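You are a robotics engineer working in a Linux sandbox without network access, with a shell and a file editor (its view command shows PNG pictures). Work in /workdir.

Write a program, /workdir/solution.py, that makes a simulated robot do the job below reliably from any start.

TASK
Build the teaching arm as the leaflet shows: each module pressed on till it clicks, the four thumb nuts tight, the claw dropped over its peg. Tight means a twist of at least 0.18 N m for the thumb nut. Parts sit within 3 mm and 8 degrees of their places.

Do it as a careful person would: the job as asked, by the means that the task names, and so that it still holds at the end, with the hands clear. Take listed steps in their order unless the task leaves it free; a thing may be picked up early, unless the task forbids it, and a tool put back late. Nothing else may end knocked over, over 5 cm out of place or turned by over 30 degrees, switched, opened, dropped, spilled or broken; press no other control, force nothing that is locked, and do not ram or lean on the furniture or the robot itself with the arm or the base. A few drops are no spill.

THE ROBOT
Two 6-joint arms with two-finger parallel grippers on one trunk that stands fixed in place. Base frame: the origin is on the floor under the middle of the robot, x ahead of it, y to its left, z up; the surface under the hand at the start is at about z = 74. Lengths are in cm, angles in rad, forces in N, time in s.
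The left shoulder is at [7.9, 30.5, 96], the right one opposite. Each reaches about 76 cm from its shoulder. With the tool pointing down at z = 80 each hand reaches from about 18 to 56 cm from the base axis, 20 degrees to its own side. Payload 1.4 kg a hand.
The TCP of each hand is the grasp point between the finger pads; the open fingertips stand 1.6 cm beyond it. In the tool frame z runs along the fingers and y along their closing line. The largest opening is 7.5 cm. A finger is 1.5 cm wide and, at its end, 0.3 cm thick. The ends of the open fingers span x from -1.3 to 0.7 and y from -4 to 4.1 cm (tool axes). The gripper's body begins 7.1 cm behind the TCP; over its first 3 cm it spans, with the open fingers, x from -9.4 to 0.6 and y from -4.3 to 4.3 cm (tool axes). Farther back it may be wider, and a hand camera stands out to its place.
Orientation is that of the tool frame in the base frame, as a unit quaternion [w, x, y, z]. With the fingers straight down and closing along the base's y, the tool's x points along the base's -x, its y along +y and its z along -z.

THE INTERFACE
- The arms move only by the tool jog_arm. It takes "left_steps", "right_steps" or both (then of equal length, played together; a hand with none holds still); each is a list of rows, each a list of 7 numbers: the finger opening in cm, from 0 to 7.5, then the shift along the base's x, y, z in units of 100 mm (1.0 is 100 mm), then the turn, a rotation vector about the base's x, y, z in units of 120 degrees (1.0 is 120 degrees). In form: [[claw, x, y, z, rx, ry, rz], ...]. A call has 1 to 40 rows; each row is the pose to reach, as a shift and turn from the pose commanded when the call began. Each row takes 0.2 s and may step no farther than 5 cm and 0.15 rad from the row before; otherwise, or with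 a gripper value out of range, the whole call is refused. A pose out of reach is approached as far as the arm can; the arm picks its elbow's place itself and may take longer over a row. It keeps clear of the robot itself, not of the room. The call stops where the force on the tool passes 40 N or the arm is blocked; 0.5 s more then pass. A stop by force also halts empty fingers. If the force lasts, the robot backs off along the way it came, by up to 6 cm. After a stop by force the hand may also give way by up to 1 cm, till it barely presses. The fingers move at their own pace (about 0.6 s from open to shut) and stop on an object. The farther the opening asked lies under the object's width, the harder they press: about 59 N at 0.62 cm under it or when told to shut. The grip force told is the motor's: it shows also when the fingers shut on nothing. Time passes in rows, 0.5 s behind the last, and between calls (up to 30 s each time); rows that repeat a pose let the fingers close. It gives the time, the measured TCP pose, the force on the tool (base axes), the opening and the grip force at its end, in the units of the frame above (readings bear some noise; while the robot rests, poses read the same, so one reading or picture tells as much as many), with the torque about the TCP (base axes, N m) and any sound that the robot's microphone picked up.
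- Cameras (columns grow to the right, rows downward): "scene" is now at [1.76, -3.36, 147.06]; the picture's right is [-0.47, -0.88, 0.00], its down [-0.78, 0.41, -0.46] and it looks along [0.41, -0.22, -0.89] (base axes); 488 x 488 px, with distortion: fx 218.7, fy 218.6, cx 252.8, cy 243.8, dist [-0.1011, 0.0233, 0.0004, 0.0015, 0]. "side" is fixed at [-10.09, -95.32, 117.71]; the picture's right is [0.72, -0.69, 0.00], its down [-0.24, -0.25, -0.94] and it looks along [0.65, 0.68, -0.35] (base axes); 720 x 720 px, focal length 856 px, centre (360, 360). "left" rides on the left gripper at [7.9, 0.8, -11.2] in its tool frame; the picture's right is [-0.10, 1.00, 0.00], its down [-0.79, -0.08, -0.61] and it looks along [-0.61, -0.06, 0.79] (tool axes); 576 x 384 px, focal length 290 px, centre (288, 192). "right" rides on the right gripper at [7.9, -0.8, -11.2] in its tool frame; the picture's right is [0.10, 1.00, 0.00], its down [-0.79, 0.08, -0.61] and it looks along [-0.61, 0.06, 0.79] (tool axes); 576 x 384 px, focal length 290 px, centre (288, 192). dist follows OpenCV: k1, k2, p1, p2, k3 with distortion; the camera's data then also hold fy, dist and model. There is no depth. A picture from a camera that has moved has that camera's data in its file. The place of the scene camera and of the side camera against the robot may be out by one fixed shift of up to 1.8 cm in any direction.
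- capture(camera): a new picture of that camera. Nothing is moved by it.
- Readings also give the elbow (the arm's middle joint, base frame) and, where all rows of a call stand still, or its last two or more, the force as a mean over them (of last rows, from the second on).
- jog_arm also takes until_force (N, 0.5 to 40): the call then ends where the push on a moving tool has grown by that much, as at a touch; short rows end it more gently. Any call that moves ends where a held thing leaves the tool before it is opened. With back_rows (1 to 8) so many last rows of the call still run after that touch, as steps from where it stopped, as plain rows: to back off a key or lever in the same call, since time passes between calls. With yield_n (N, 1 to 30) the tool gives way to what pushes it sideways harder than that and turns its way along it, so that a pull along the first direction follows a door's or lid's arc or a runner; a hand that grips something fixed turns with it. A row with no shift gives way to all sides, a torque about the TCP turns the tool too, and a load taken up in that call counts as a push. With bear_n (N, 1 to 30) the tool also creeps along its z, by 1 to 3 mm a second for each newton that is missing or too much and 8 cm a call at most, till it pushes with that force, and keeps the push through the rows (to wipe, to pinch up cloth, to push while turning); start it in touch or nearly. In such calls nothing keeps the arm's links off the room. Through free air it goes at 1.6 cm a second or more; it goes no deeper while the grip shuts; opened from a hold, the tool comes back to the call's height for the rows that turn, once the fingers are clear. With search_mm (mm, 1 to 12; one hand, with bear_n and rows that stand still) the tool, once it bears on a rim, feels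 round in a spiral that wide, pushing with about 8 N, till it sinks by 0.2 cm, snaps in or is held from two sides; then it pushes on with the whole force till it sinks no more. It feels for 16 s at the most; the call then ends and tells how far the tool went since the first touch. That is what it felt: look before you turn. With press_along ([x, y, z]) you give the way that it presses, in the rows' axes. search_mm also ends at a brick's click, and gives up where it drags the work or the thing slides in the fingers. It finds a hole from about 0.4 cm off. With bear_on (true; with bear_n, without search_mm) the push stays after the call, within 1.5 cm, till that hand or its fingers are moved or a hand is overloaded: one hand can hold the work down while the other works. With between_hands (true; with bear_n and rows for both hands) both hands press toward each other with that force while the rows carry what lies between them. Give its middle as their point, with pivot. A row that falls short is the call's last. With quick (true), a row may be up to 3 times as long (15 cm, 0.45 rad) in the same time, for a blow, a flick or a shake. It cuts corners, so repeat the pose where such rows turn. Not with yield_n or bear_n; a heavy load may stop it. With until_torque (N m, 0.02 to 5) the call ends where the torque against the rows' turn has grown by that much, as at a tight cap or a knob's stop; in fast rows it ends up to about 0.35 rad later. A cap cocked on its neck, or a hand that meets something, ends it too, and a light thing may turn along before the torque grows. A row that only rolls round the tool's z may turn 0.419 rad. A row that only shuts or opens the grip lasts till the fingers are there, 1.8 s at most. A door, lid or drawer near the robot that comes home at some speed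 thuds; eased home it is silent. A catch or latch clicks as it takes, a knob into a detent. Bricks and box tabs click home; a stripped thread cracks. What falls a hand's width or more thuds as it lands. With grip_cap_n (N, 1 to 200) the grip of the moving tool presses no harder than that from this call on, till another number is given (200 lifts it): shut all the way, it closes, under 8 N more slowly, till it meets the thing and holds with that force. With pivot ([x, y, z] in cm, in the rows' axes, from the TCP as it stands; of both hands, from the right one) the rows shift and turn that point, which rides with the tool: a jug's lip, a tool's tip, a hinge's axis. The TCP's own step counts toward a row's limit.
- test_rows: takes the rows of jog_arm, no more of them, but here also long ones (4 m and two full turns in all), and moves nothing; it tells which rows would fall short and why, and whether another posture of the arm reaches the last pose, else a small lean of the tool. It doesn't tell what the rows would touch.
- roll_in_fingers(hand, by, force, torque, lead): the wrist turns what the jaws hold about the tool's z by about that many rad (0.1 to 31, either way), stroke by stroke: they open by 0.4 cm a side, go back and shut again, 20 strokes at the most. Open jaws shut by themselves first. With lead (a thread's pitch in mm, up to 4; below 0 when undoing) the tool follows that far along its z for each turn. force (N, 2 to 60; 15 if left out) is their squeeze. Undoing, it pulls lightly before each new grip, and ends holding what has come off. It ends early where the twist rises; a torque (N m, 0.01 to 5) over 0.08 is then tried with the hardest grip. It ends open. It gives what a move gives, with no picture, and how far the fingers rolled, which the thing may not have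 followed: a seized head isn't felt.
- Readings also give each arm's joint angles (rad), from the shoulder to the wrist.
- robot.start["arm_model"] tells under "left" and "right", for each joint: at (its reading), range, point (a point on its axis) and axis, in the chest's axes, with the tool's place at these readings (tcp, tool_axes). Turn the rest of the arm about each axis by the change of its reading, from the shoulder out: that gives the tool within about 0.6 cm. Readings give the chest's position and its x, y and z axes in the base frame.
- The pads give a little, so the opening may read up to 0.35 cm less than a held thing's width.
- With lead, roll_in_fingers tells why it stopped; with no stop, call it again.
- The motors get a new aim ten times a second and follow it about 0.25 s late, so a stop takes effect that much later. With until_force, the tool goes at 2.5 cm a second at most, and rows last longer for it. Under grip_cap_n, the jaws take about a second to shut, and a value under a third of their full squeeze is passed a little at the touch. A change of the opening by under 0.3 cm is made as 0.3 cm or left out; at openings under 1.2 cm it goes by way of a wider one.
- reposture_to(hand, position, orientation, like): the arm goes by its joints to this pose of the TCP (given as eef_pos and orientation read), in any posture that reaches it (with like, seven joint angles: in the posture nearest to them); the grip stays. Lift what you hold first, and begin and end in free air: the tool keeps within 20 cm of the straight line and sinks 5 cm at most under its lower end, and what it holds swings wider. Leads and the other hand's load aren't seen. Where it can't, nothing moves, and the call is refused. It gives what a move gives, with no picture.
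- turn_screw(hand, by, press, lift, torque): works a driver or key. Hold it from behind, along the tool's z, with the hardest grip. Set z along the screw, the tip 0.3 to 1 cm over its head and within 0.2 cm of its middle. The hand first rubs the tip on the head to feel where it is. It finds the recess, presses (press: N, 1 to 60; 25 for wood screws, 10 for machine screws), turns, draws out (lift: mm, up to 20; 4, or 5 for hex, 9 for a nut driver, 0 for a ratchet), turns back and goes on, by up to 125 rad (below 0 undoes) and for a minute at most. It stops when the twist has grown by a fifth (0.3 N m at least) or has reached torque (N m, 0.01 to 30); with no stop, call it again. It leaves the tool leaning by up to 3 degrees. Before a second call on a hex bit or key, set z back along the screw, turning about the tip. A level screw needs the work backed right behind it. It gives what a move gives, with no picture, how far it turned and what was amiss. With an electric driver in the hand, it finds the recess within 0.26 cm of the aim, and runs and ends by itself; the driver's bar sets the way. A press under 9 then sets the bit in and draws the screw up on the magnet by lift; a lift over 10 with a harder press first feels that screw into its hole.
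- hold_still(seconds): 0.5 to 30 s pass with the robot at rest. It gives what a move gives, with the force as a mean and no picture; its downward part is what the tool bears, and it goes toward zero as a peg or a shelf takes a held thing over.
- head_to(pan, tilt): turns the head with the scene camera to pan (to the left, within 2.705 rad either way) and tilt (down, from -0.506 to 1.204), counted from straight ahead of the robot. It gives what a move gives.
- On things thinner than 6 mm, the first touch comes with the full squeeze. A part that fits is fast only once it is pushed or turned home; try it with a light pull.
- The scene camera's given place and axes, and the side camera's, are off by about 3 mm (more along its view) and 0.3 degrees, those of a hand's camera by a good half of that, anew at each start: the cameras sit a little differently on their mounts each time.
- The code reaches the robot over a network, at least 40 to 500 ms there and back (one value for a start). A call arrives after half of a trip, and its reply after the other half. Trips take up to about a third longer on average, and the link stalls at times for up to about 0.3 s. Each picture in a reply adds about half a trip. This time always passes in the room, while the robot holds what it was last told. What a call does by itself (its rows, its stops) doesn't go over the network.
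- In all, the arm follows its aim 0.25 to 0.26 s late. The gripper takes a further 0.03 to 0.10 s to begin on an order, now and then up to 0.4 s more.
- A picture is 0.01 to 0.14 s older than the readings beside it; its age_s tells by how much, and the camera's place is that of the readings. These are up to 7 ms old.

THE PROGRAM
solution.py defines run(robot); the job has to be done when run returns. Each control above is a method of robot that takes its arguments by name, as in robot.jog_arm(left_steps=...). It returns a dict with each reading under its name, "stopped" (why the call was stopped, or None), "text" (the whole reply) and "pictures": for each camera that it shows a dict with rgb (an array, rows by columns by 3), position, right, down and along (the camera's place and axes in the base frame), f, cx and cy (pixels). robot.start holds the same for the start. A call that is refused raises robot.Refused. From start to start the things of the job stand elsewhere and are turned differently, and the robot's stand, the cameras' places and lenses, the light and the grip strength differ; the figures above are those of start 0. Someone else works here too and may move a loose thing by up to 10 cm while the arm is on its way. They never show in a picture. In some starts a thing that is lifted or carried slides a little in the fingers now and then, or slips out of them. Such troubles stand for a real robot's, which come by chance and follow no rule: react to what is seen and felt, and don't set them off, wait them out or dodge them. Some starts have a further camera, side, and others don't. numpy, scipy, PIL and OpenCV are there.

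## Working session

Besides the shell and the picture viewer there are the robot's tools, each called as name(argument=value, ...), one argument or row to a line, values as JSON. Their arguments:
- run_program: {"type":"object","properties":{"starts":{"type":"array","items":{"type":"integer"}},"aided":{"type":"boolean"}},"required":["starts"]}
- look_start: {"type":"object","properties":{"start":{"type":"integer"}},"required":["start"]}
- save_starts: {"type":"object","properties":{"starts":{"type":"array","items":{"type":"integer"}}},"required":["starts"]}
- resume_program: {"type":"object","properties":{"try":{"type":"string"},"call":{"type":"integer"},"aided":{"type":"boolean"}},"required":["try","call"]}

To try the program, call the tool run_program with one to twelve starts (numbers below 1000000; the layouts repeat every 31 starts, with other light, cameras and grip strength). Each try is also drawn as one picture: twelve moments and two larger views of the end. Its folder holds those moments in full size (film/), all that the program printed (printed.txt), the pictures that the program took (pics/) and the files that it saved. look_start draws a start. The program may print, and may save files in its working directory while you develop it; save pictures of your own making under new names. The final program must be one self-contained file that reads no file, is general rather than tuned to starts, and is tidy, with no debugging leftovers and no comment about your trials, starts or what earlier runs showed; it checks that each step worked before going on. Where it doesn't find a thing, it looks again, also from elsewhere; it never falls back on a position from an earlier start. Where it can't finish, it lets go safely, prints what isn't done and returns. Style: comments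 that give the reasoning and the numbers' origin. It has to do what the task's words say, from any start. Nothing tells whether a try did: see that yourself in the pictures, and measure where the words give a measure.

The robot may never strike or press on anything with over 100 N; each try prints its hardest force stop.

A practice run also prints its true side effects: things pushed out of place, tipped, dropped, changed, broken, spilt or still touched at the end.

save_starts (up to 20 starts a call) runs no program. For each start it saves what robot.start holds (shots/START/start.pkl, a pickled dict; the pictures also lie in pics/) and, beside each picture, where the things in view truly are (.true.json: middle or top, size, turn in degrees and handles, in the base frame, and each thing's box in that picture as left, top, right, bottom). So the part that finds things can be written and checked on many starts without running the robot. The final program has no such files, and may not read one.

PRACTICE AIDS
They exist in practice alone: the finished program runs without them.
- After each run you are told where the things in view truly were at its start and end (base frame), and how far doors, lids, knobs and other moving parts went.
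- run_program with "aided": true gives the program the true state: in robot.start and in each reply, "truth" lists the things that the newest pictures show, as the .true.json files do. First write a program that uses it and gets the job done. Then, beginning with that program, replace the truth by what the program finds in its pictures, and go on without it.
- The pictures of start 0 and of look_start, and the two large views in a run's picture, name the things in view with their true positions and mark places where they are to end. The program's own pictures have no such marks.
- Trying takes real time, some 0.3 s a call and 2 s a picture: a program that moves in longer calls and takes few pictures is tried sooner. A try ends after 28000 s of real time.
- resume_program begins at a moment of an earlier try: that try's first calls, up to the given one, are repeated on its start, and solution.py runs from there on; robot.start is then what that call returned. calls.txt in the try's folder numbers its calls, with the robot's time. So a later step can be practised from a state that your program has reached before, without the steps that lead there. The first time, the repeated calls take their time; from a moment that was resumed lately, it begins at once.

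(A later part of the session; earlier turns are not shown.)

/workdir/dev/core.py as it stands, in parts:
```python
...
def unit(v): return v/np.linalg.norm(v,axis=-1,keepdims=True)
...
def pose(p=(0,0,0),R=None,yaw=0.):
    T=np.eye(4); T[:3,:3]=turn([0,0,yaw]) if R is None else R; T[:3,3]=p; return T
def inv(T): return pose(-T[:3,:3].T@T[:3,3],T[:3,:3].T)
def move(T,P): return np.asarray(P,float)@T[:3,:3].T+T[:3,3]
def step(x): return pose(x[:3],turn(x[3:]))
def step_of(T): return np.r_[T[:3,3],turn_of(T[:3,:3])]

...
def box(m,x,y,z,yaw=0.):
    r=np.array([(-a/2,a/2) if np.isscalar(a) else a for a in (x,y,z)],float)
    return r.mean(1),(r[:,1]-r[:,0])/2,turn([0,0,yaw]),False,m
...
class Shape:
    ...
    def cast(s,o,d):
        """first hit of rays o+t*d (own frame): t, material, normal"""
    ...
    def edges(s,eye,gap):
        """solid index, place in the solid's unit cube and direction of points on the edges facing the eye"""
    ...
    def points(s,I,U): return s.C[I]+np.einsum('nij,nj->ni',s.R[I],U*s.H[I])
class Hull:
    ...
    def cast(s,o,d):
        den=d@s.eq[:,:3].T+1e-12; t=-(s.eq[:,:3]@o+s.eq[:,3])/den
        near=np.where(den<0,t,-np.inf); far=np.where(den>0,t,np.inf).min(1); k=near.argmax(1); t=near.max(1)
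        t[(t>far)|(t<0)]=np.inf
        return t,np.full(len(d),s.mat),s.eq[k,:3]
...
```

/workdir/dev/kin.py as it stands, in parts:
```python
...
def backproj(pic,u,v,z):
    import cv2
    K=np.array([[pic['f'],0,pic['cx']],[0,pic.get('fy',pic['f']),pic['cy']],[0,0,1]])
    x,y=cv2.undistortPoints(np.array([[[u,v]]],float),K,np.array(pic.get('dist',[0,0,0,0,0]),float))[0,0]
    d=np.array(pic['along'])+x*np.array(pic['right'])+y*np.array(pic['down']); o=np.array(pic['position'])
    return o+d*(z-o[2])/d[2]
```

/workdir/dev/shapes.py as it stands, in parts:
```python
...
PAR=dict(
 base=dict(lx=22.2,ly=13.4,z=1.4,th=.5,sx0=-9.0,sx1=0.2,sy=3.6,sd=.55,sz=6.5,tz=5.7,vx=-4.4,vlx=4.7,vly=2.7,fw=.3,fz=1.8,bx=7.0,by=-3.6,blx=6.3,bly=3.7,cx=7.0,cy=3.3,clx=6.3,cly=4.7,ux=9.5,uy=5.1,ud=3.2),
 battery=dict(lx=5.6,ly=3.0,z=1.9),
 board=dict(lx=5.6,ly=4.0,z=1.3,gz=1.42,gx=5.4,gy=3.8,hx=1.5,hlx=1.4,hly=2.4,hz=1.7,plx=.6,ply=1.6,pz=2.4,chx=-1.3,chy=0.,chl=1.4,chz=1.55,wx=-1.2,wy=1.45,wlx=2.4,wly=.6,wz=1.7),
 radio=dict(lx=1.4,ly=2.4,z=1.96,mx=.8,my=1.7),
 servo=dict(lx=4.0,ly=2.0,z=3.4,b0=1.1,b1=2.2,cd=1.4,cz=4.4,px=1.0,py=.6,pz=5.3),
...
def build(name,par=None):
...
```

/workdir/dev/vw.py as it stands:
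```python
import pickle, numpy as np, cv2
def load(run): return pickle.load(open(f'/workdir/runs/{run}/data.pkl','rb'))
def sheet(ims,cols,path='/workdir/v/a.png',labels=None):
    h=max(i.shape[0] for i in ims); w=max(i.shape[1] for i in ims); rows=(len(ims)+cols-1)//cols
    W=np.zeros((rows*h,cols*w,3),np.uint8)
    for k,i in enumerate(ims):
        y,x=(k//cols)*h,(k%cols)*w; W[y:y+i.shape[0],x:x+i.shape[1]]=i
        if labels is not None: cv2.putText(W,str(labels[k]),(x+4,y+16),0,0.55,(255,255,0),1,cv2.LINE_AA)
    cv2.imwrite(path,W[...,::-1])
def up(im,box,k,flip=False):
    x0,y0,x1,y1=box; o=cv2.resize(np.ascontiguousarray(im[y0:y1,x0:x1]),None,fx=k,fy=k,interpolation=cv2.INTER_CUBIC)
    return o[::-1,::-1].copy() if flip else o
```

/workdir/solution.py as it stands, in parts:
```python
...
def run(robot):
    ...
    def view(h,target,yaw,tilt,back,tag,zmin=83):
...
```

View /workdir/v/a.png

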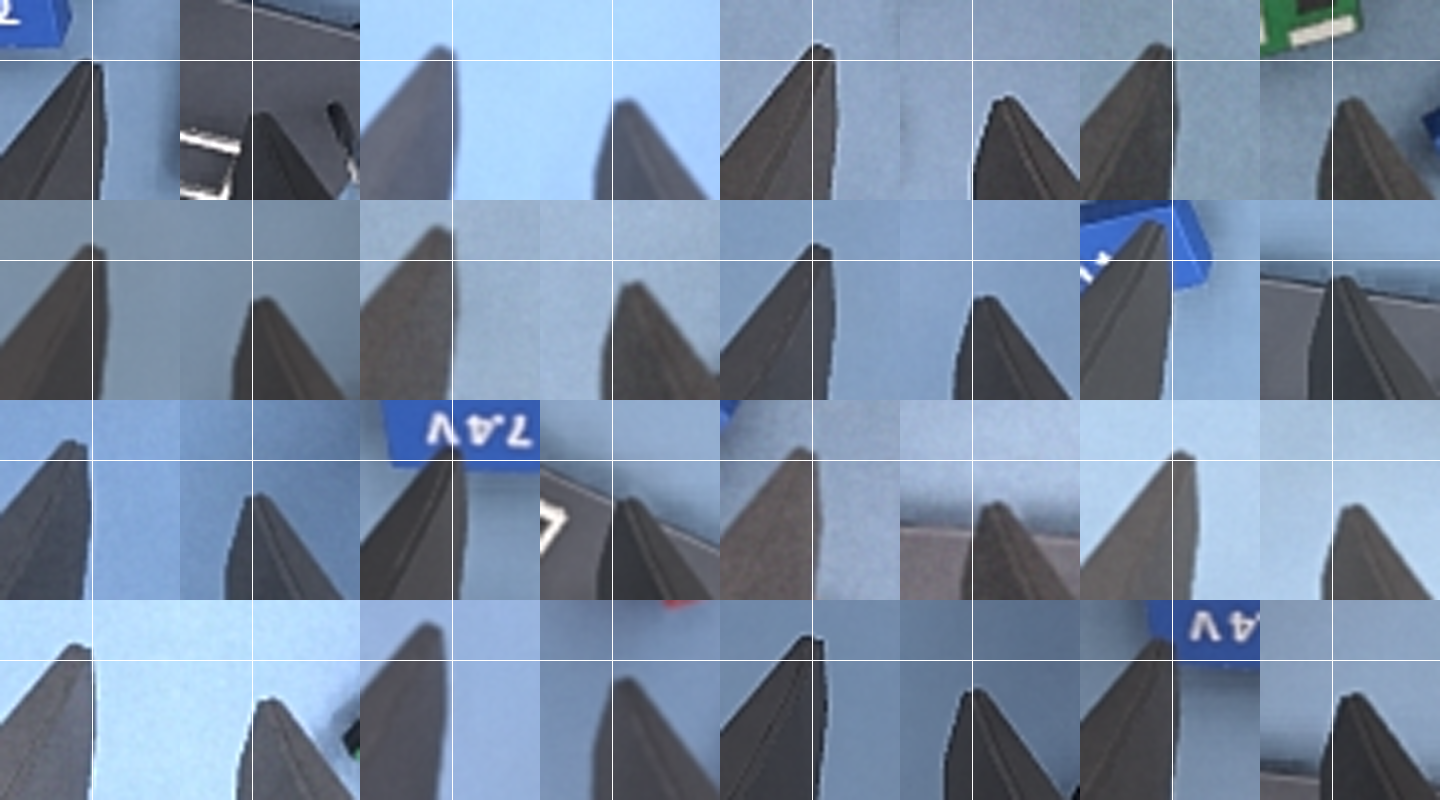

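View /workdir/v/b.png

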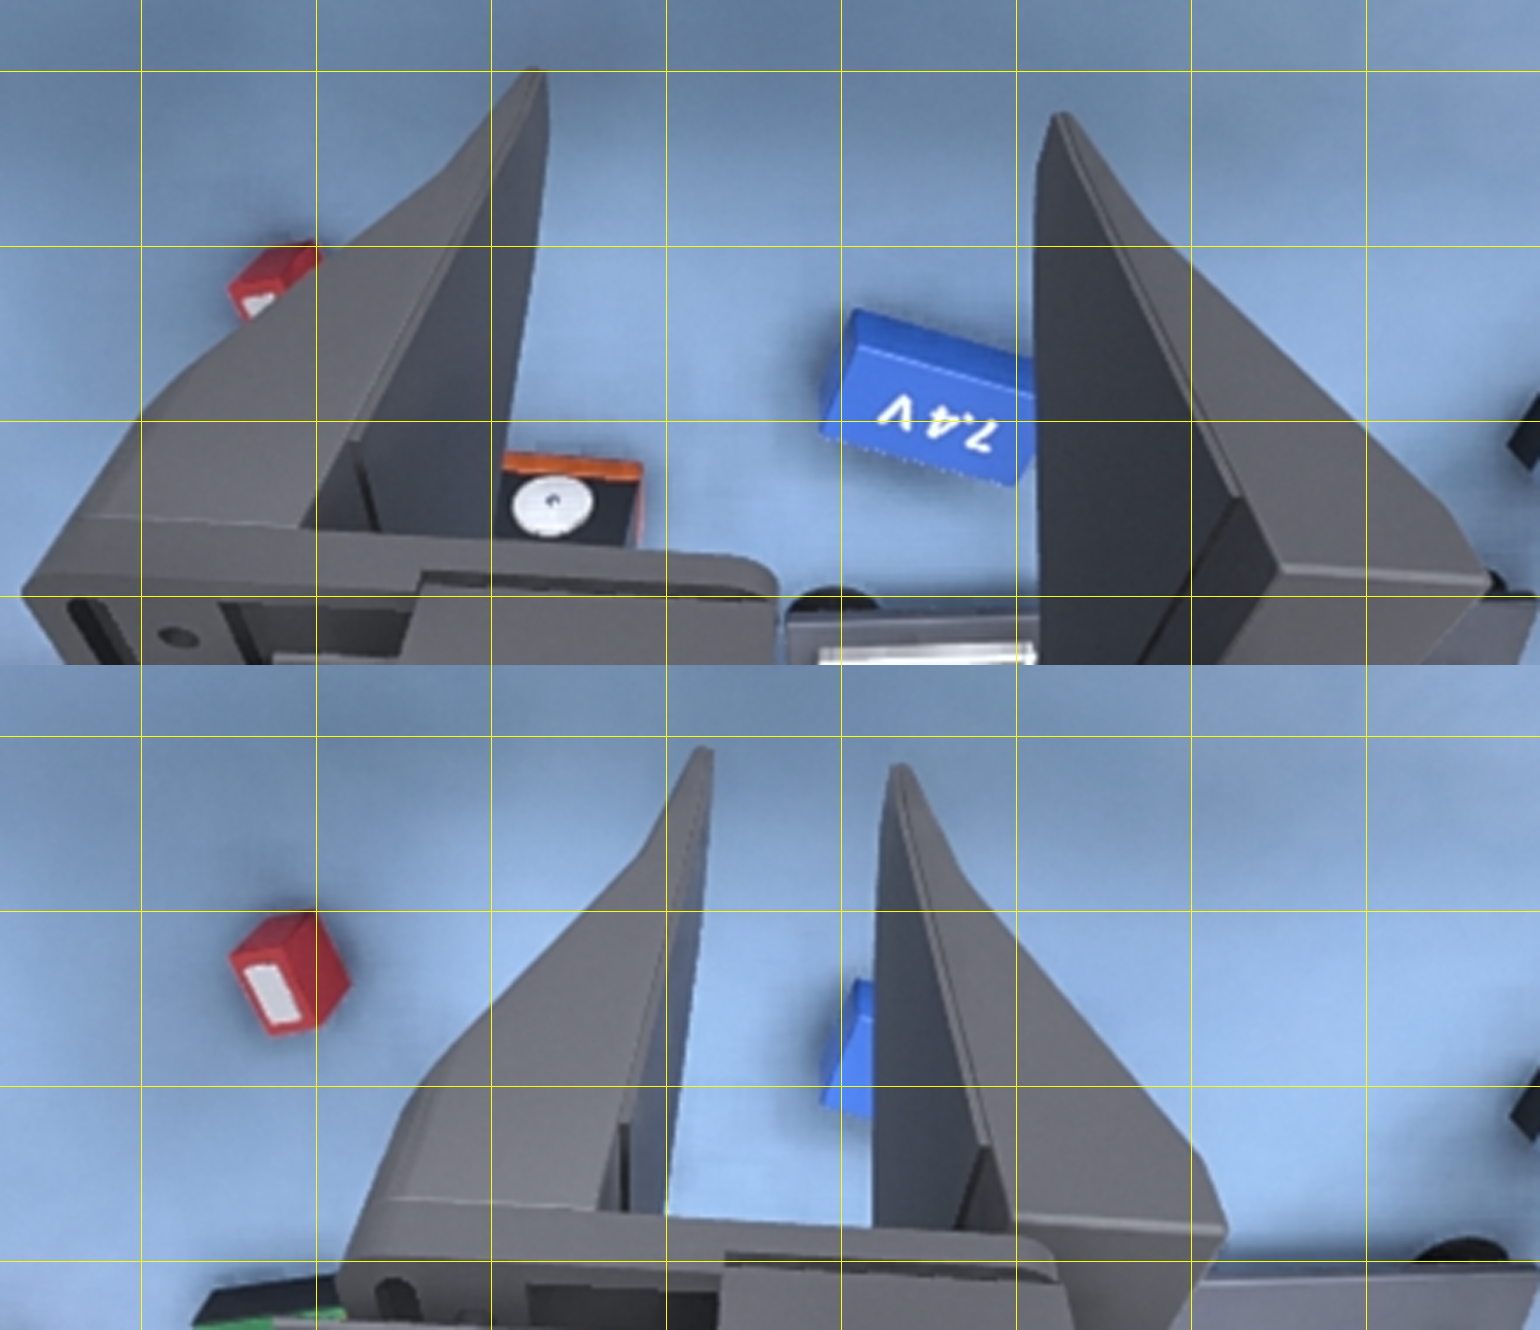

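```bash
cd /workdir; cat > /tmp/m.py <<'EOF'
import numpy as np
np.set_printoptions(precision=2,suppress=True)
R=np.array([[.098,-.787,-.609],[.995,.077,.06],[0,-.612,.791]]); o=np.array([7.89,-.78,-11.26])
def ray(X,Y): return R@[(60+X/3.5-.5-287.5)/289.8,(130+Y/3.5-.5-191.5)/289.8,1]
for s,L in((-1,[(535,68,703,746),(442,172,640,853),(150,402,408,1098),(358,440,628,1123),(302,527,597,1208),(75,515,365,1198)]),(1,[(1060,113,900,764),(1153,228,963,872),(1447,508,1203,1160),(1235,496,985,1146),(1281,568,1013,1216),(1490,580,1227,1230)])):
  for a,b,c,d in L:
    r1,r2=ray(a,b),ray(c,d-665); o1=o-[0,s*3.75,0]; o2=o-[0,s*1.3,0]
    t=np.linalg.lstsq(np.c_[r1,-r2],o2-o1,rcond=None)[0]; print(s,o1+t[0]*r1)
for X,Y in[(1052,115),(1036,175),(1033,280),(1035,450),(1040,660),(1140,300)]:
    r=ray(X,Y); print(o+r*(3.75-o[1])/r[1])
for X,Y in[(545,75),(549,125),(537,245),(495,535),(450,260)]:
    r=ray(X,Y); print(o+r*(-3.75-o[1])/r[1])
EOF
python3 /tmp/m.py
```

```text
-1 [ 0.2  -0.13  1.79]
-1 [ 0.22 -0.72 -0.94]
-1 [-0.01 -2.48 -4.67]
-1 [ 0.26 -0.31 -5.19]
-1 [ 0.27 -0.45 -6.13]
-1 [-0.07 -2.51 -5.92]
1 [0.16 0.22 1.86]
1 [ 0.4   0.72 -1.18]
1 [ 0.25  2.58 -5.17]
1 [ 0.23  0.46 -5.17]
1 [ 0.28  0.58 -5.98]
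1 [ 0.34  2.49 -6.02]
[0.3  3.75 1.55]
[-0.75  3.75  1.48]
[-1.85  3.75  0.29]
[-3.31  3.75 -1.76]
[-4.83  3.75 -4.09]
[ 0.67  3.75 -2.91]
[ 0.08 -3.75  1.83]
[-0.83 -3.75  1.89]
[-2.16 -3.75  0.6 ]
[-4.44 -3.75 -2.91]
[ 0.67 -3.75 -3.09]
```

```bash
cd /workdir; cat > dev/vis.py <<'EOF'
from core import *
import json,os
TABLE_Z=74.
# colour features against the table's: log red/green, log blue/green, log brightness
def feat(rgb):
    l=np.log(np.asarray(rgb,'f4')+10); return np.stack([l[...,0]-l[...,1],l[...,2]-l[...,1],l.mean(-1)],-1)
_c={TABLE:(120,155,200),BLACK:(45,47,55),SLATE:(85,85,100),GREY:(115,120,140),WHITE:(215,215,225),ORANGE:(190,90,45),GOLD:(160,135,50),GREEN:(35,115,65),RED:(170,40,50),BLUE:(45,95,190),ALU:(170,178,190),STEEL:(110,125,150),FINGER:(65,67,75)}
MU=np.zeros((14,3)); SD=np.tile([.1,.1,.35],(14,1))
for m,c in _c.items(): MU[m]=feat(c)-feat(_c[TABLE])
SD[TABLE]=(.06,.06,.25); SD[ANY]=(.5,.5,.8); SD[STEEL]=(.2,.2,.6)
for m in(ORANGE,GOLD,GREEN,RED,BLUE): SD[m]=(.2,.25,.35)
COV=np.array([np.diag(s**2) for s in SD])
if os.path.exists('/workdir/dev/col.json'):
    d=json.load(open('/workdir/dev/col.json')); MU=np.array(d['mu']); COV=np.array(d['cov'])
WH=np.array([np.linalg.cholesky(np.linalg.inv(c)) for c in COV]).astype('f4')
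LOGN=np.log(np.linalg.det(WH))-np.log(np.linalg.det(WH[ANY]))
def misfit(F,m):
    z=np.einsum('...i,...ij->...j',F-MU[m].astype('f4'),WH[m]); return (z*z).sum(-1)
class View:
    def __init__(s,pic):
        s.rgb=pic['rgb']; s.h,s.w=s.rgb.shape[:2]
        s.f=np.array([pic['f'],pic.get('fy',pic['f'])]); s.c=np.array([pic['cx'],pic['cy']])-.5; s.dist=pic.get('dist')
        U,_,V=np.linalg.svd(np.array([pic['right'],pic['down'],pic['along']]).T); s.read=pose(pic['position'],U@V)
        s.img=s.rgb.astype('f4'); F=feat(cv2.GaussianBlur(s.img,(0,0),.6))
        f=F[::4,::4].reshape(-1,3); blue=f[:,1]-f[:,0]
        f=f[(blue>.2)&(blue<.75)&(f[:,2]>4.2)]
        s.ref=np.median(f,0) if len(f)>200 else feat(_c[TABLE])
        s.F=F-s.ref
    def project(s,P):
        p=P[...,:2]/np.maximum(P[...,2:],.5)
        if s.dist:
            k1,k2,p1,p2,_=s.dist; x,y=p[...,0],p[...,1]; r=x*x+y*y; g=1+k1*r+k2*r*r
            p=np.stack([x*g+2*p1*x*y+p2*(r+2*x*x),y*g+p1*(r+2*y*y)+2*p2*x*y],-1)
        return p*s.f+s.c
    def rays(s,uv):
        p=(np.asarray(uv,float).reshape(-1,2)-s.c)/s.f
        if s.dist: p=cv2.undistortPoints(p[:,None],np.eye(3),np.array(s.dist,float))[:,0]
        return np.c_[p,np.ones(len(p))]
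    def at(s,img,uv): return cv2.remap(img,uv.astype('f4'),None,cv2.INTER_LINEAR,borderMode=cv2.BORDER_REPLICATE)
class Edges:
    """model edge points of one thing, each with up to three steps in the picture that could be it"""
    def __init__(s,view,items,k,table,reach,gap=4.):
        sh,T=items[k]; s.view=view; s.n=0
        eye=-T[:3,:3].T@T[:3,3]; dist=np.linalg.norm(eye-sh.mid)
        if move(T,sh.mid)[2]<3: return
        I,U,D=sh.edges(eye,gap*dist/view.f[0]); P=sh.points(I,U); Q=move(T,P); uv=view.project(Q)
        tan=view.project(move(T,P+.02*D))-uv; ln=np.linalg.norm(tan,axis=1)
        ok=(Q[:,2]>3)&(uv>4).all(1)&(uv<[view.w-5,view.h-5]).all(1)&(ln>.25*.02*view.f[0]/np.maximum(Q[:,2],1))
        if ok.sum()<4: return
        I,U,P,Q,uv,tan=I[ok],U[ok],P[ok],Q[ok],uv[ok],unit(tan[ok]); nrm=tan[:,::-1]*[1,-1]; n=len(P)
        offs=np.array([-2.2,-.4,.4,2.2])
        t,mat,N,who=cast(items,view.rays(uv[:,None]+offs[:,None]*nrm[:,None]),table)
        t,mat,N,who=t.reshape(n,4),mat.reshape(n,4),N.reshape(n,4,3),who.reshape(n,4)
        z=Q[:,2:]; ok=(t[:,1:3]>z-.25).all(1)&((who[:,1:3]==k)&(t[:,1:3]<z+.35)).any(1)
        ok&=~((who!=k)&(t<z-.3)).any(1)
        a,b=mat[:,1],mat[:,2]; crease=(N[:,1]*N[:,2]).sum(1)<.8
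        ok&=(a!=b)|crease
        wide=(mat[:,0]==a)&(mat[:,3]==b)
        if ok.sum()<4: return
        I,U,P,uv,tan,nrm,a,b,wide=[v[ok] for v in(I,U,P,uv,tan,nrm,a,b,wide)]; n=len(P)
        sp=np.arange(-reach-2,reach+2.1,.5); line=uv[:,None]+sp[:,None]*nrm[:,None]
        prof=sum(view.at(view.img,line+j*tan[:,None]) for j in(-1.2,0,1.2))/3; F=view.at(view.F,line)
        d=prof[:,5:-3]-prof[:,3:-5]; g=d.mean(-1); grad=np.sqrt(g*g+.5*((d-g[...,None])**2).mean(-1))
        fa=misfit(F[:,:-8],a[:,None]); fb=misfit(F[:,8:],b[:,None])
        fit=1/(1+(fa/14)**2)/(1+(fb/14)**2)
        want=MU[b]-MU[a]; got=F[:,7:-1]-F[:,1:-7]; W=np.array([2,2,1.])
        known=(a!=ANY)&(b!=ANY)&(a!=STEEL)&(b!=STEEL)&(np.linalg.norm(want*W,axis=1)>.3)
        cos=(unit(got*W+1e-6)*unit(want*W+1e-6)[:,None]).sum(-1)
        fit=fit*np.where(known[:,None],np.clip(.2+1.3*cos,0,1),.6)
        score=grad**2/(grad**2+8**2)*np.maximum(fit,0)
        peak=np.zeros_like(score); m=(grad[:,1:-1]>=grad[:,:-2])&(grad[:,1:-1]>grad[:,2:]); peak[:,1:-1]=score[:,1:-1]*m
        j=np.argsort(-peak,1)[:,:3]; r=np.arange(n)[:,None]; s.w=peak[r,j]; j=np.clip(j,1,grad.shape[1]-2)
        l,c,u=grad[r,j-1],grad[r,j],grad[r,j+1]
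        s.off=sp[4:-4][j]+.5*np.clip(.5*(l-u)/np.minimum(l-2*c+u,-1e-6),-.5,.5)
        s.trust=np.where(a==b,.25,1)*np.where(wide,1,.4)*np.where((a==STEEL)|(b==STEEL)|(a==ANY)|(b==ANY),.5,1)
        s.I,s.U,s.P,s.uv,s.nrm,s.n,s.a,s.b=I,U,P,uv,nrm,n,a,b
    def system(s,T,sigma):
        """residuals, weights and their slopes for a shift and a turn about the thing's origin (camera axes)"""
        Q=move(T,s.P); r=s.off-((s.view.project(Q)-s.uv)*s.nrm).sum(1)[:,None]
        w=s.w*np.exp(-.5*(r/sigma)**2); tot=w.sum(1); s.hit=tot/(tot+.15)
        s.res=(w*r).sum(1)/(tot+1e-12); nf=s.nrm*s.view.f/Q[:,2:]
        G=np.c_[nf,-(nf*Q[:,:2]).sum(1)/Q[:,2]]
        return s.res,s.hit*s.trust,np.c_[G,np.cross(Q-T[:3,3],G)]
def draw(view,E,Ts,k=3,box=None,flip=False):
    im=cv2.resize(view.rgb,None,fx=k,fy=k,interpolation=cv2.INTER_CUBIC)
    for e,T in zip(E,Ts):
        if e.n:
            e.system(T,1.); uv=(view.project(move(T,e.P))+.5)*k-.5
            for p,h in zip(uv,e.hit): cv2.circle(im,tuple(np.round(p*8).astype(int)),10,(0,255,0) if h>.5 else (255,0,0),-1,cv2.LINE_AA,3)
    if box: im=im[box[1]*k:box[3]*k,box[0]*k:box[2]*k]
    return im[::-1,::-1].copy() if flip else im
def gain(F,m):
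    """log likelihood of colour features under a material, against a colour at random"""
    return np.log(.08+np.exp(LOGN[m]-.5*misfit(F,m))).astype('f4')
class Window:
    """part of a picture on a coarse grid, with what is known to be in it"""
    def __init__(s,view,others,table,lo,hi,px,masks=()):
        s.view,s.px,s.table=view,px,table; s.lo=np.floor(lo)
        s.uv=np.stack(np.meshgrid(np.arange(s.lo[0],hi[0],px),np.arange(s.lo[1],hi[1],px)),-1); size=s.uv.shape[:2]
        s.F=view.at(view.F,s.uv); t,mat,_,_=cast(others,view.rays(s.uv),table); mat=mat.reshape(size); s.t=t.reshape(size); s.mat=mat
        s.open=((s.uv>0)&(s.uv<[view.w-1,view.h-1])).all(-1)&(cv2.dilate((mat==FINGER).astype('u1'),np.ones((3,3)),iterations=int(np.ceil(4/px)))==0)
        s.back=np.maximum(gain(s.F,mat),gain(s.F,TABLE)); s.back=np.maximum(s.back,0); s.maps={}
    def slide(s,sh,T):
        """score of the thing at every shift in the window; returns the map and the shift of its first cell"""
        uv=s.view.project(move(T,sh.corners)); a=np.floor((uv.min(0)-s.lo)/s.px); b=np.ceil((uv.max(0)-s.lo)/s.px)+1
        g=np.stack(np.meshgrid(np.arange(a[0],b[0]),np.arange(a[1],b[1])),-1)*s.px+s.lo
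        if g.shape[0]>s.uv.shape[0] or g.shape[1]>s.uv.shape[1]: return None,None,0
        t,mat,_=sh.cast(-T[:3,:3].T@T[:3,3],s.view.rays(g)@T[:3,:3]); mat=np.where(np.isfinite(t),mat,-1).reshape(g.shape[:2]); S=0
        for m in np.unique(mat[mat>ANY]):
            if m not in s.maps: s.maps[m]=(np.clip(gain(s.F,m)-s.back,-3,3)*s.open).astype('f4')
            S=S+cv2.matchTemplate(s.maps[m],(mat==m).astype('f4'),cv2.TM_CCORR)
        return S,-a*s.px,(mat>ANY).sum()
def search(view,Tc,sh,T0,others,radius,yaws,n=24):
    """best place within radius of T0 at each yaw offset: list of (score, share, pose); Tc camera pose"""
    Ci=inv(Tc); table=Ci@pose((0,0,TABLE_Z)); c=move(T0,sh.mid)
    ring=c+[[x*(radius+sh.radius),y*(radius+sh.radius),z*(sh.hi[2]-sh.lo[2])/2] for x in(-1,1) for y in(-1,1) for z in(-1,1)]
    Q=move(Ci,ring); cq=move(Ci,c)
    if cq[2]<5: return []
    uv=view.project(Q); size=2*sh.radius*view.f[0]/cq[2]; px=max(size/n,.7); u0=view.project(cq)
    if (u0<-size).any() or (u0>[view.w+size,view.h+size]).any(): return []
    win=Window(view,others,table,np.maximum(uv.min(0),u0-size-200),np.minimum(uv.max(0),u0+size+200),px); out=[]
    for yaw in yaws:
        T=pose(c,yaw=yaw)@pose(-c)@T0; S,first,area=win.slide(sh,Ci@T)
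        if S is None: continue
        sh_uv=np.stack(np.meshgrid(np.arange(S.shape[1]),np.arange(S.shape[0])),-1)*px+first+u0
        d=view.rays(sh_uv)@Tc[:3,:3].T; P=Tc[:3,3]+d*((c[2]-Tc[2,3])/np.minimum(d[:,2],-1e-3))[:,None]
        S=np.where(np.linalg.norm(P-c,axis=1)<radius,S.ravel(),-1e9); i=S.argmax()
        out.append((S[i]*(px*cq[2]/view.f[0])**2,S[i]/max(area,1),pose(P[i]-c)@T))
    return sorted(out,key=lambda o:-o[0])
MOUNT={h:pose((7.89,.78*s,-11.25),np.linalg.svd(M)[0]@np.linalg.svd(M)[2]) for h,s in(('left',1),('right',-1)) for M in[np.array([[-.0975*s,-.787,-.609],[.995,-.077*s,-.06*s],[0,-.612,.791]])]}
def finger(s):
    sec=[(1.65,-.8,.25,.28),(-1,-2.8,.5,.72),(-5,-5.6,.4,2.55),(-7.1,-7.5,.4,2.7)]
    pts=[[[x,s*y,z] for x in(x0,x1) for y in(0,t)] for z,x0,x1,t in sec]
    return [Hull(pts[0]+pts[1],FINGER),Hull(pts[1]+pts[2]+pts[3],FINGER)]
FINGERS={s:finger(s) for s in(-1,1)}
PALM=Shape([box(FINGER,(-9.4,.6),13,(-9,-6.0))])
def hand_items(gap,mount):
    M=inv(mount); return [(f,M@pose((0,s*gap/2,0))) for s in(-1,1) for f in FINGERS[s]]+[(PALM,M)]
EOF
cat > dev/ba0.py <<'EOF'
# step 1: camera poses from the base alone, then joint offsets
import sys; sys.path.insert(0,'/workdir/dev')
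from vis import *
from shapes import *
from kin import Kin,J
from vw import *
import time
np.set_printoptions(precision=2,suppress=True,linewidth=200)
NAMES={'arm base':'base','battery pack':'battery','spacer':'spacer','deck plate':'deck','claw':'claw','control board':'board','radio module':'radio','base servo':'servo','thumb nut':'nut','turret disc':'disc','large joint servo':'shoulder'}
SH={n:build(n) for n in PAR}
def truth_things(truth):
    o=[]
    for t in truth:
        n=NAMES[t['name']]; T=pose((*t['centre'][:2],t['foot_top_z'][0]),yaw=np.radians(t['yaw'])); T=T@pose(-SH[n].mid*[1,1,0]) if n=='claw' else T
        o.append([n,T])
    P=np.array([T[:3,3] for n,T in o if n in('nut','spacer')]); T=[T for n,T in o if n=='nut'][0]
    o.append(['tray',pose((*P.mean(0)[:2],74),T[:3,:3])]); T=[T for n,T in o if n=='deck'][0]; o.append(['stand',pose((*T[:2,3],74),T[:3,:3])])
    return o
def fit_cam(v,Tc,things,hand,reaches=(10,5,3),only=None):
    for reach in reaches:
        Ci=inv(Tc); items=[(SH[n],Ci@T) for n,T in things]+hand
        E=[(Edges(v,items,k,Ci@pose((0,0,74)),reach),T) for k,(n,T) in enumerate(things) if only is None or n in only]; E=[e for e in E if e[0].n]
        for sg in np.geomspace(reach*.7,max(.8,reach/5),6):
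            H=np.diag([4,4,4,400,400,400.]); g=np.zeros(6); Ci=inv(Tc)
            for e,T in E:
                To=Ci@T; r,w,Jm=e.system(To,sg); Jm=np.c_[Jm[:,:3],Jm[:,3:]+np.cross(To[:3,3],Jm[:,:3])]
                H+=Jm.T@(Jm*w[:,None])/sg**2; g+=Jm.T@(w*r)/sg**2
            Tc=Tc@inv(step(np.linalg.solve(H,g)))
    return Tc,E
def coarse(v,Tc,things,hand):
    Ci=inv(Tc); items=[(SH[n],Ci@T) for n,T in things]; px=4
    g=np.stack(np.meshgrid(np.arange(-48,v.w+48,px),np.arange(-48,v.h+48,px)),-1); tab=Ci@pose((0,0,74))
    mat=cast(items,v.rays(g),tab)[1].reshape(g.shape[:2]); w=Window(v,hand,tab,np.zeros(2),[v.w,v.h],px); S=0
    for m in np.unique(mat):
        if m>TABLE: S=S+cv2.matchTemplate((mat==m).astype('f4'),(np.clip(gain(w.F,m)-w.back,-3,3)*w.open).astype('f4'),cv2.TM_CCORR)
    if np.isscalar(S): return Tc
    j,i=np.unravel_index(S.argmax(),S.shape); du,dv=(i*px-48)/v.f[0],(j*px-48)/v.f[0]
    return Tc@step([0,0,0,-dv*.85,du*.85,0])
if __name__=='__main__':
  for run in('004_start0','005_start18','005_start24'):
    D=load(run); s=int(run.split('start')[1]); things=truth_things(json.load(open(f'/workdir/shots/{s}/pics/000_left.true.json'))['things']); ims=[];lab=[]; out={}
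    for i,p in enumerate(D['pics']):
        if p['hand'] not in MOUNT: continue
        t0=time.time(); v=View(p); hand=hand_items(p['read'][p['hand']+'_finger_gap'],MOUNT[p['hand']])
        Tc=coarse(v,v.read,things,hand); Tc,E=fit_cam(v,Tc,things,hand,(14,8,4))
        n=sum(e.n for e,_ in E); hit=sum(e.hit.sum() for e,_ in E); d=step_of(inv(v.read@inv(MOUNT[p['hand']]))@Tc@inv(MOUNT[p['hand']]))
        out[i]=(Tc,n,hit)
        if i%4==0: print(i,p['hand'],p['tag'],n,round(hit/max(n,1),2),d[:3],np.degrees(d[3:]),round(time.time()-t0,2))
        if p['tag']=='base': ims.append(draw(v,[e for e,_ in E],[inv(Tc)@T for _,T in E],2,(60,0,520,280))); lab.append(i)
    pickle.dump(out,open(f'/workdir/dev/cam0_{s}.pkl','wb'))
    if s==18: sheet([ims[k] for k in(0,2,8,10)],2,labels=lab)
EOF
python3 dev/ba0.py
```

```text
0 right base 1203 0.65 [ 0.13  0.02 -0.27] [-0.11 -2.41 -2.72] 0.3
4 right base 822 0.64 [ 0.67 -0.67  0.04] [ 2.15 -2.87 -3.26] 0.17
8 right servo 1217 0.67 [ 0.69  0.06 -0.56] [-2.32 -1.28 -1.67] 0.17
12 right batt 1067 0.61 [ 0.17 -0.38 -0.2 ] [ 1.53 -3.41 -3.34] 0.16
16 right radio 239 0.6 [ 1.1  -0.42 -0.76] [ 1.33 -6.59 -1.14] 0.05
20 right fore 381 0.35 [-1.12  0.62  0.18] [ 6.33 -0.67  0.29] 0.08
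24 right leaf 0 0.0 [-1.59 -1.78 -1.33] [ 5.56 -8.65  4.94] 0.03
28 left tray 763 0.7 [-0.18  0.35  0.34] [-0.09  2.14 -1.66] 0.18
32 left elb 827 0.7 [ 2.17 -1.64  1.95] [ 4.57  4.02 -3.92] 0.19
36 left cam 140 0.41 [1.61 0.81 1.73] [-3.86  5.01  0.23] 0.05
0 left finger 301 0.7 [ 0.02 -0.15  0.14] [ 0.31 -2.1  -2.08] 0.2
4 right finger 219 0.71 [ 0.26  0.03 -0.18] [ 1.35 -1.    2.28] 0.17
8 left base 1252 0.55 [0.19 0.27 0.03] [ 0.8  -1.86 -2.15] 0.25
12 left base 1100 0.63 [ 0.43 -0.22 -0.41] [-1.09 -0.87 -2.37] 0.23
16 left deck plate 763 0.55 [ 0.28 -0.15 -0.56] [-1.64 -0.18 -2.37] 0.14
20 left thumb nut 1363 0.66 [ 0.11  0.04 -0.33] [-0.59 -1.47 -2.39] 0.2
24 left base servo 1202 0.59 [-0.14  0.01  0.02] [ 0.98 -1.17 -3.02] 0.18
28 right base 1223 0.63 [ 0.46  0.33 -0.3 ] [ 1.59 -0.3   1.95] 0.18
32 right base 1339 0.62 [ 0.72  0.14 -0.47] [1.28 0.38 1.75] 0.22
36 right control board 571 0.61 [ 0.65 -0.05 -0.39] [-0.17 -2.91  2.65] 0.08
40 right battery pack 1059 0.63 [ 0.53 -0.08 -0.1 ] [ 0.49 -1.31  2.04] 0.17
44 right turret disc 1102 0.6 [ 0.5   0.05 -0.01] [ 0.48 -0.25  1.87] 0.15
0 left finger 274 0.66 [-0.01 -0.06 -0.05] [0.09 0.19 0.55] 0.2
4 right finger 127 0.69 [-0.1  -0.52 -0.07] [ 2.82 -1.27  1.37] 0.1
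8 left base 1186 0.55 [0.3  0.42 0.29] [ 0.76 -1.15  1.12] 0.17
12 left base 1074 0.67 [ 0.44  0.05 -0.07] [0.18 0.21 1.05] 0.16
16 left deck plate 1061 0.53 [0.02 0.01 0.06] [ 0.19 -0.66  0.57] 0.2
20 left thumb nut 1163 0.67 [0.11 0.03 0.12] [ 0.54 -0.36  0.71] 0.19
24 left base servo 851 0.51 [-0.32  0.43  0.6 ] [0.21 0.04 1.  ] 0.25
28 right base 1235 0.58 [ 0.49 -0.35 -0.38] [2.62 1.82 0.85] 0.3
32 right base 1153 0.55 [ 0.83 -0.53 -0.73] [0.15 2.67 0.71] 0.28
36 right control board 869 0.59 [-0.39 -0.38 -0.05] [ 0.73 -0.84  0.53] 0.18
40 right battery pack 892 0.59 [ 0.26 -0.65 -0.29] [2.04 0.19 0.32] 0.2
44 right turret disc 1180 0.49 [ 0.41 -0.07  0.03] [0.12 1.88 1.39] 0.3
```

View /workdir/v/a.png

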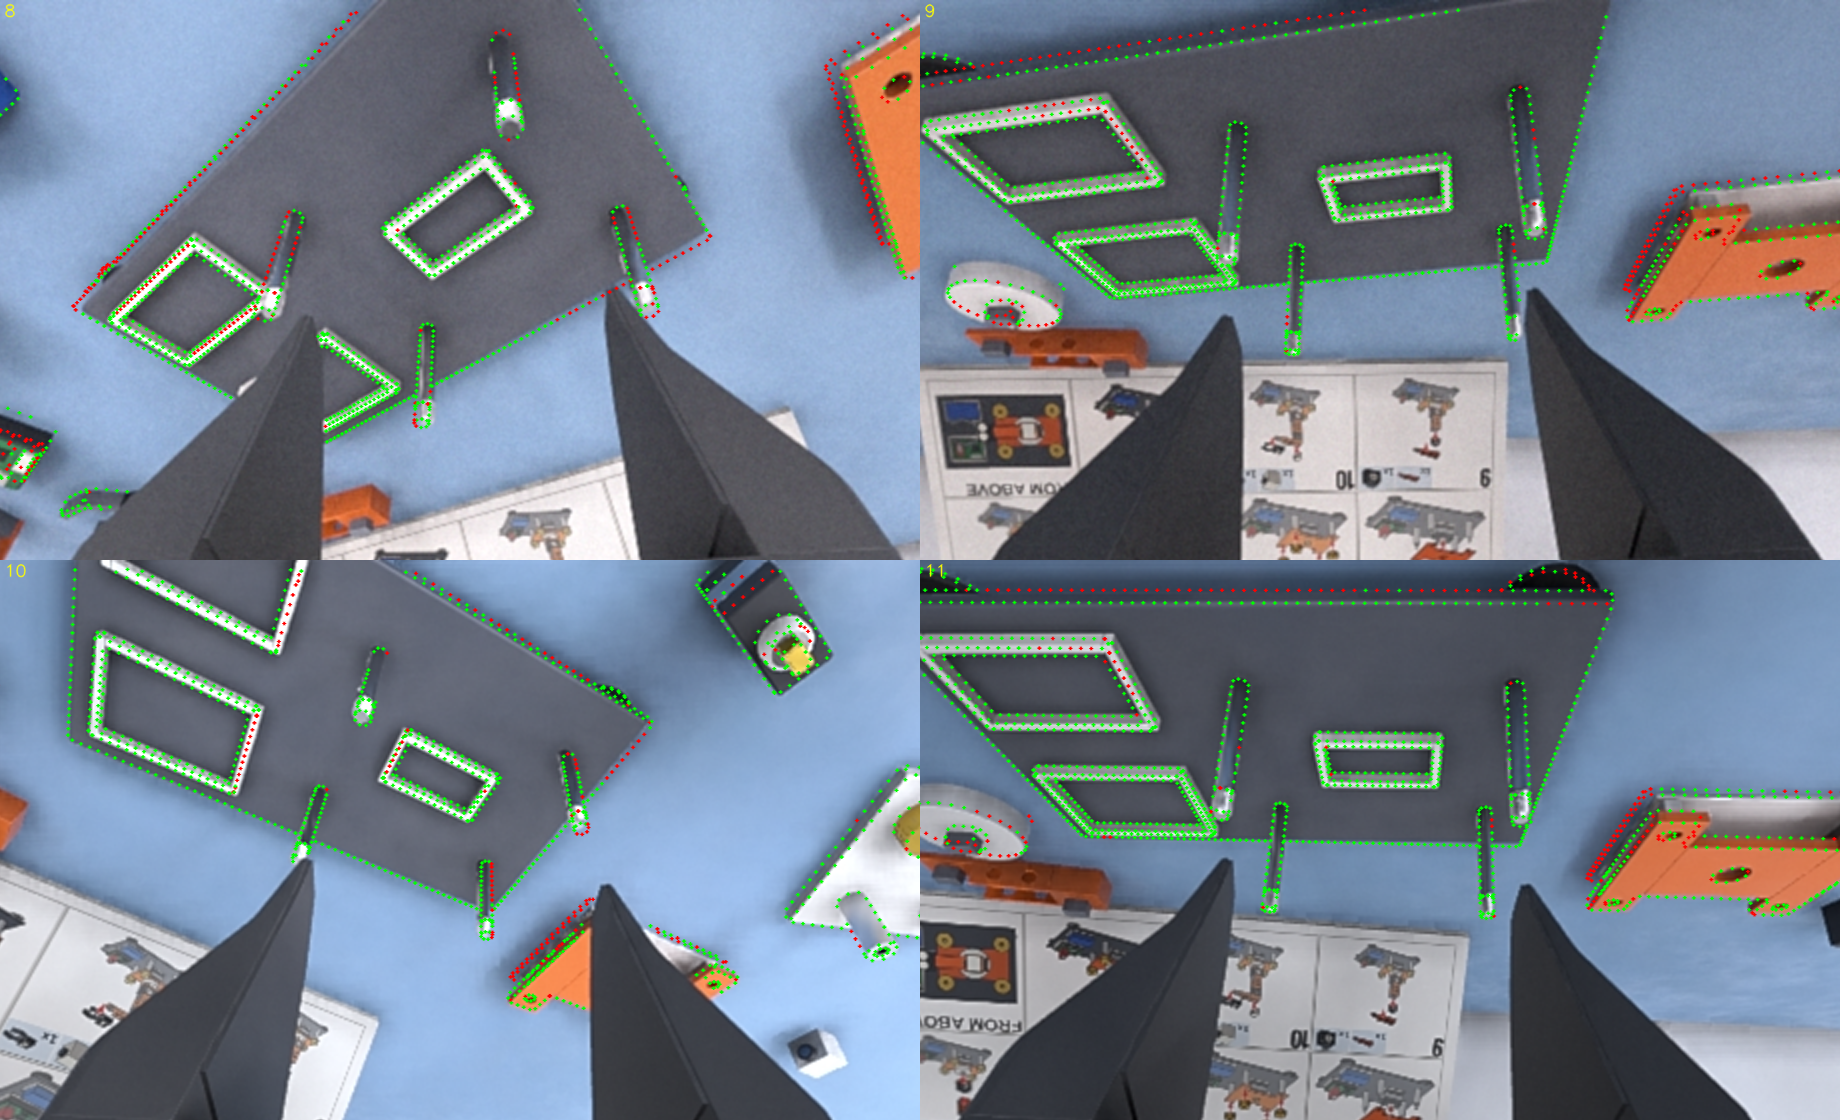

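```bash
cd /workdir; cat > dev/ba1.py <<'EOF'
from ba0 import *
import scipy.sparse as sp, scipy.sparse.linalg as spl
RUNS={0:'004_start0',18:'005_start18',24:'005_start24'}
state={}
for s,run in RUNS.items():
    D=load(run); things=truth_things(json.load(open(f'/workdir/shots/{s}/pics/000_left.true.json'))['things']); cams=pickle.load(open(f'/workdir/dev/cam0_{s}.pkl','rb'))
    cams={i:c[0] for i,c in cams.items() if c[1]>250 and c[2]/c[1]>.45}
    # rough places of the unlisted parts from the side picture, then refined
    st=pickle.load(open(f'/workdir/shots/{s}/start.pkl','rb')); v=View(st['pictures']['side']); B=things[0][1]
    for n,c,r in(('upper',(0,-30),20),('forearm',(10,-22),14),('shoulder',(0,-26),17),('elbow',(10,33),14),('head',(14,36),14)):
        best=[]
        for i,Tc in cams.items():
            p=D['pics'][i]
            if (p['hand']=='left')!=(c[1]>0): continue
            v=View(p); Ci=inv(Tc); oth=[(SH[m],Ci@T) for m,T in things]+hand_items(p['read'][p['hand']+'_finger_gap'],MOUNT[p['hand']])
            # candidates on a grid
            for gx in np.arange(-r,r+1,7):
              for gy in np.arange(-r,r+1,7):
                P=B[:3,3]+[c[0]+gx,c[1]+gy,0]
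                if P[0]>69 and n!='head' or n=='head' and abs(P[1]-B[1,3])<24: continue
                q=move(Ci,P); u=v.project(q)
                if q[2]>32 or q[2]<5 or not(40<u[0]<536 and 20<u[1]<230): continue
                o=search(v,Tc,SH[n],pose(P,yaw=-np.pi/2),oth,5,[0],12)
                if o and o[0][1]>.3:
                    o=search(v,Tc,SH[n],o[0][2],oth,2,np.radians(np.arange(-45,46,15)),20)
                    if o: best.append((o[0][1],i,o[0][2]))
        best.sort(key=lambda b:-b[0]); print(s,n,[(round(float(b[0]),2),b[1],b[2][:2,3].round(1).tolist(),round(np.degrees(np.arctan2(b[2][1,0],b[2][0,0])))) for b in best[:4]],flush=True)
        if best: things.append([n,best[0][2]])
    state[s]=dict(things=things,cams=cams)
pickle.dump(state,open('/workdir/dev/state.pkl','wb'))
EOF
cd dev; time python3 ba1.py
```

```text
0 upper [(1.31, 15, [52.4, -56.6], -90), (0.99, 12, [51.8, -56.3], -105), (0.77, 22, [52.9, -57.9], -75), (0.72, 10, [52.9, -56.3], -75)]
0 forearm [(0.59, 3, [60.8, -41.1], -75)]
0 shoulder [(2.03, 0, [55.3, -50.9], -90), (1.96, 22, [55.5, -51.3], -90), (1.95, 22, [55.4, -51.0], -90), (1.88, 22, [55.4, -51.5], -90)]
0 elbow [(2.46, 32, [61.3, 7.3], -120), (2.33, 32, [61.4, 7.5], -120), (2.19, 33, [61.1, 7.5], -120), (2.1, 27, [61.4, 7.4], -120)]
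0 head [(2.95, 32, [70.6, 13.6], -60), (2.92, 32, [70.6, 13.5], -60), (2.89, 32, [70.7, 13.5], -75), (2.2, 31, [71.5, 14.5], -45)]
18 upper [(1.75, 38, [51.5, -37.1], -105), (1.75, 46, [52.0, -37.4], -105), (1.55, 46, [51.5, -37.6], -120), (1.23, 38, [51.5, -37.2], -105)]
18 forearm [(1.27, 43, [64.7, -13.9], -90), (1.1, 43, [65.5, -13.1], -105), (0.98, 46, [64.6, -13.7], -90), (0.94, 46, [64.6, -13.6], -90)]
18 shoulder [(1.95, 41, [40.5, -18.7], -105), (1.87, 39, [40.6, -18.9], -90), (1.24, 38, [40.3, -18.5], -90)]
18 elbow [(2.49, 17, [62.3, 34.7], -105), (2.43, 25, [62.2, 34.8], -90), (2.41, 17, [62.4, 34.9], -90), (2.3, 25, [62.4, 34.8], -90)]
18 head [(2.64, 20, [54.2, 41.0], -90), (2.29, 20, [53.2, 40.6], -75), (1.47, 18, [53.3, 41.4], -105), (1.46, 18, [53.3, 41.4], -105)]
24 upper [(1.33, 46, [58.6, -39.8], -90), (0.8, 43, [59.1, -40.4], -90), (0.6, 47, [58.5, -40.0], -105)]
24 forearm []
24 shoulder [(1.88, 43, [53.1, -27.3], -90), (1.82, 43, [53.3, -27.4], -90), (1.82, 35, [53.5, -27.8], -90), (1.74, 37, [53.0, -27.4], -90)]
24 elbow [(2.24, 26, [57.6, 33.8], -90), (2.05, 26, [57.8, 33.9], -90), (1.81, 19, [57.8, 33.1], -90), (1.78, 17, [57.5, 33.3], -90)]
24 head [(2.86, 25, [62.9, 33.0], -75), (2.86, 25, [63.0, 33.0], -75), (2.67, 17, [63.3, 33.3], -60), (2.64, 26, [63.6, 33.7], -45)]
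real	0m9.684s
user	0m9.423s
sys	0m0.436s
```

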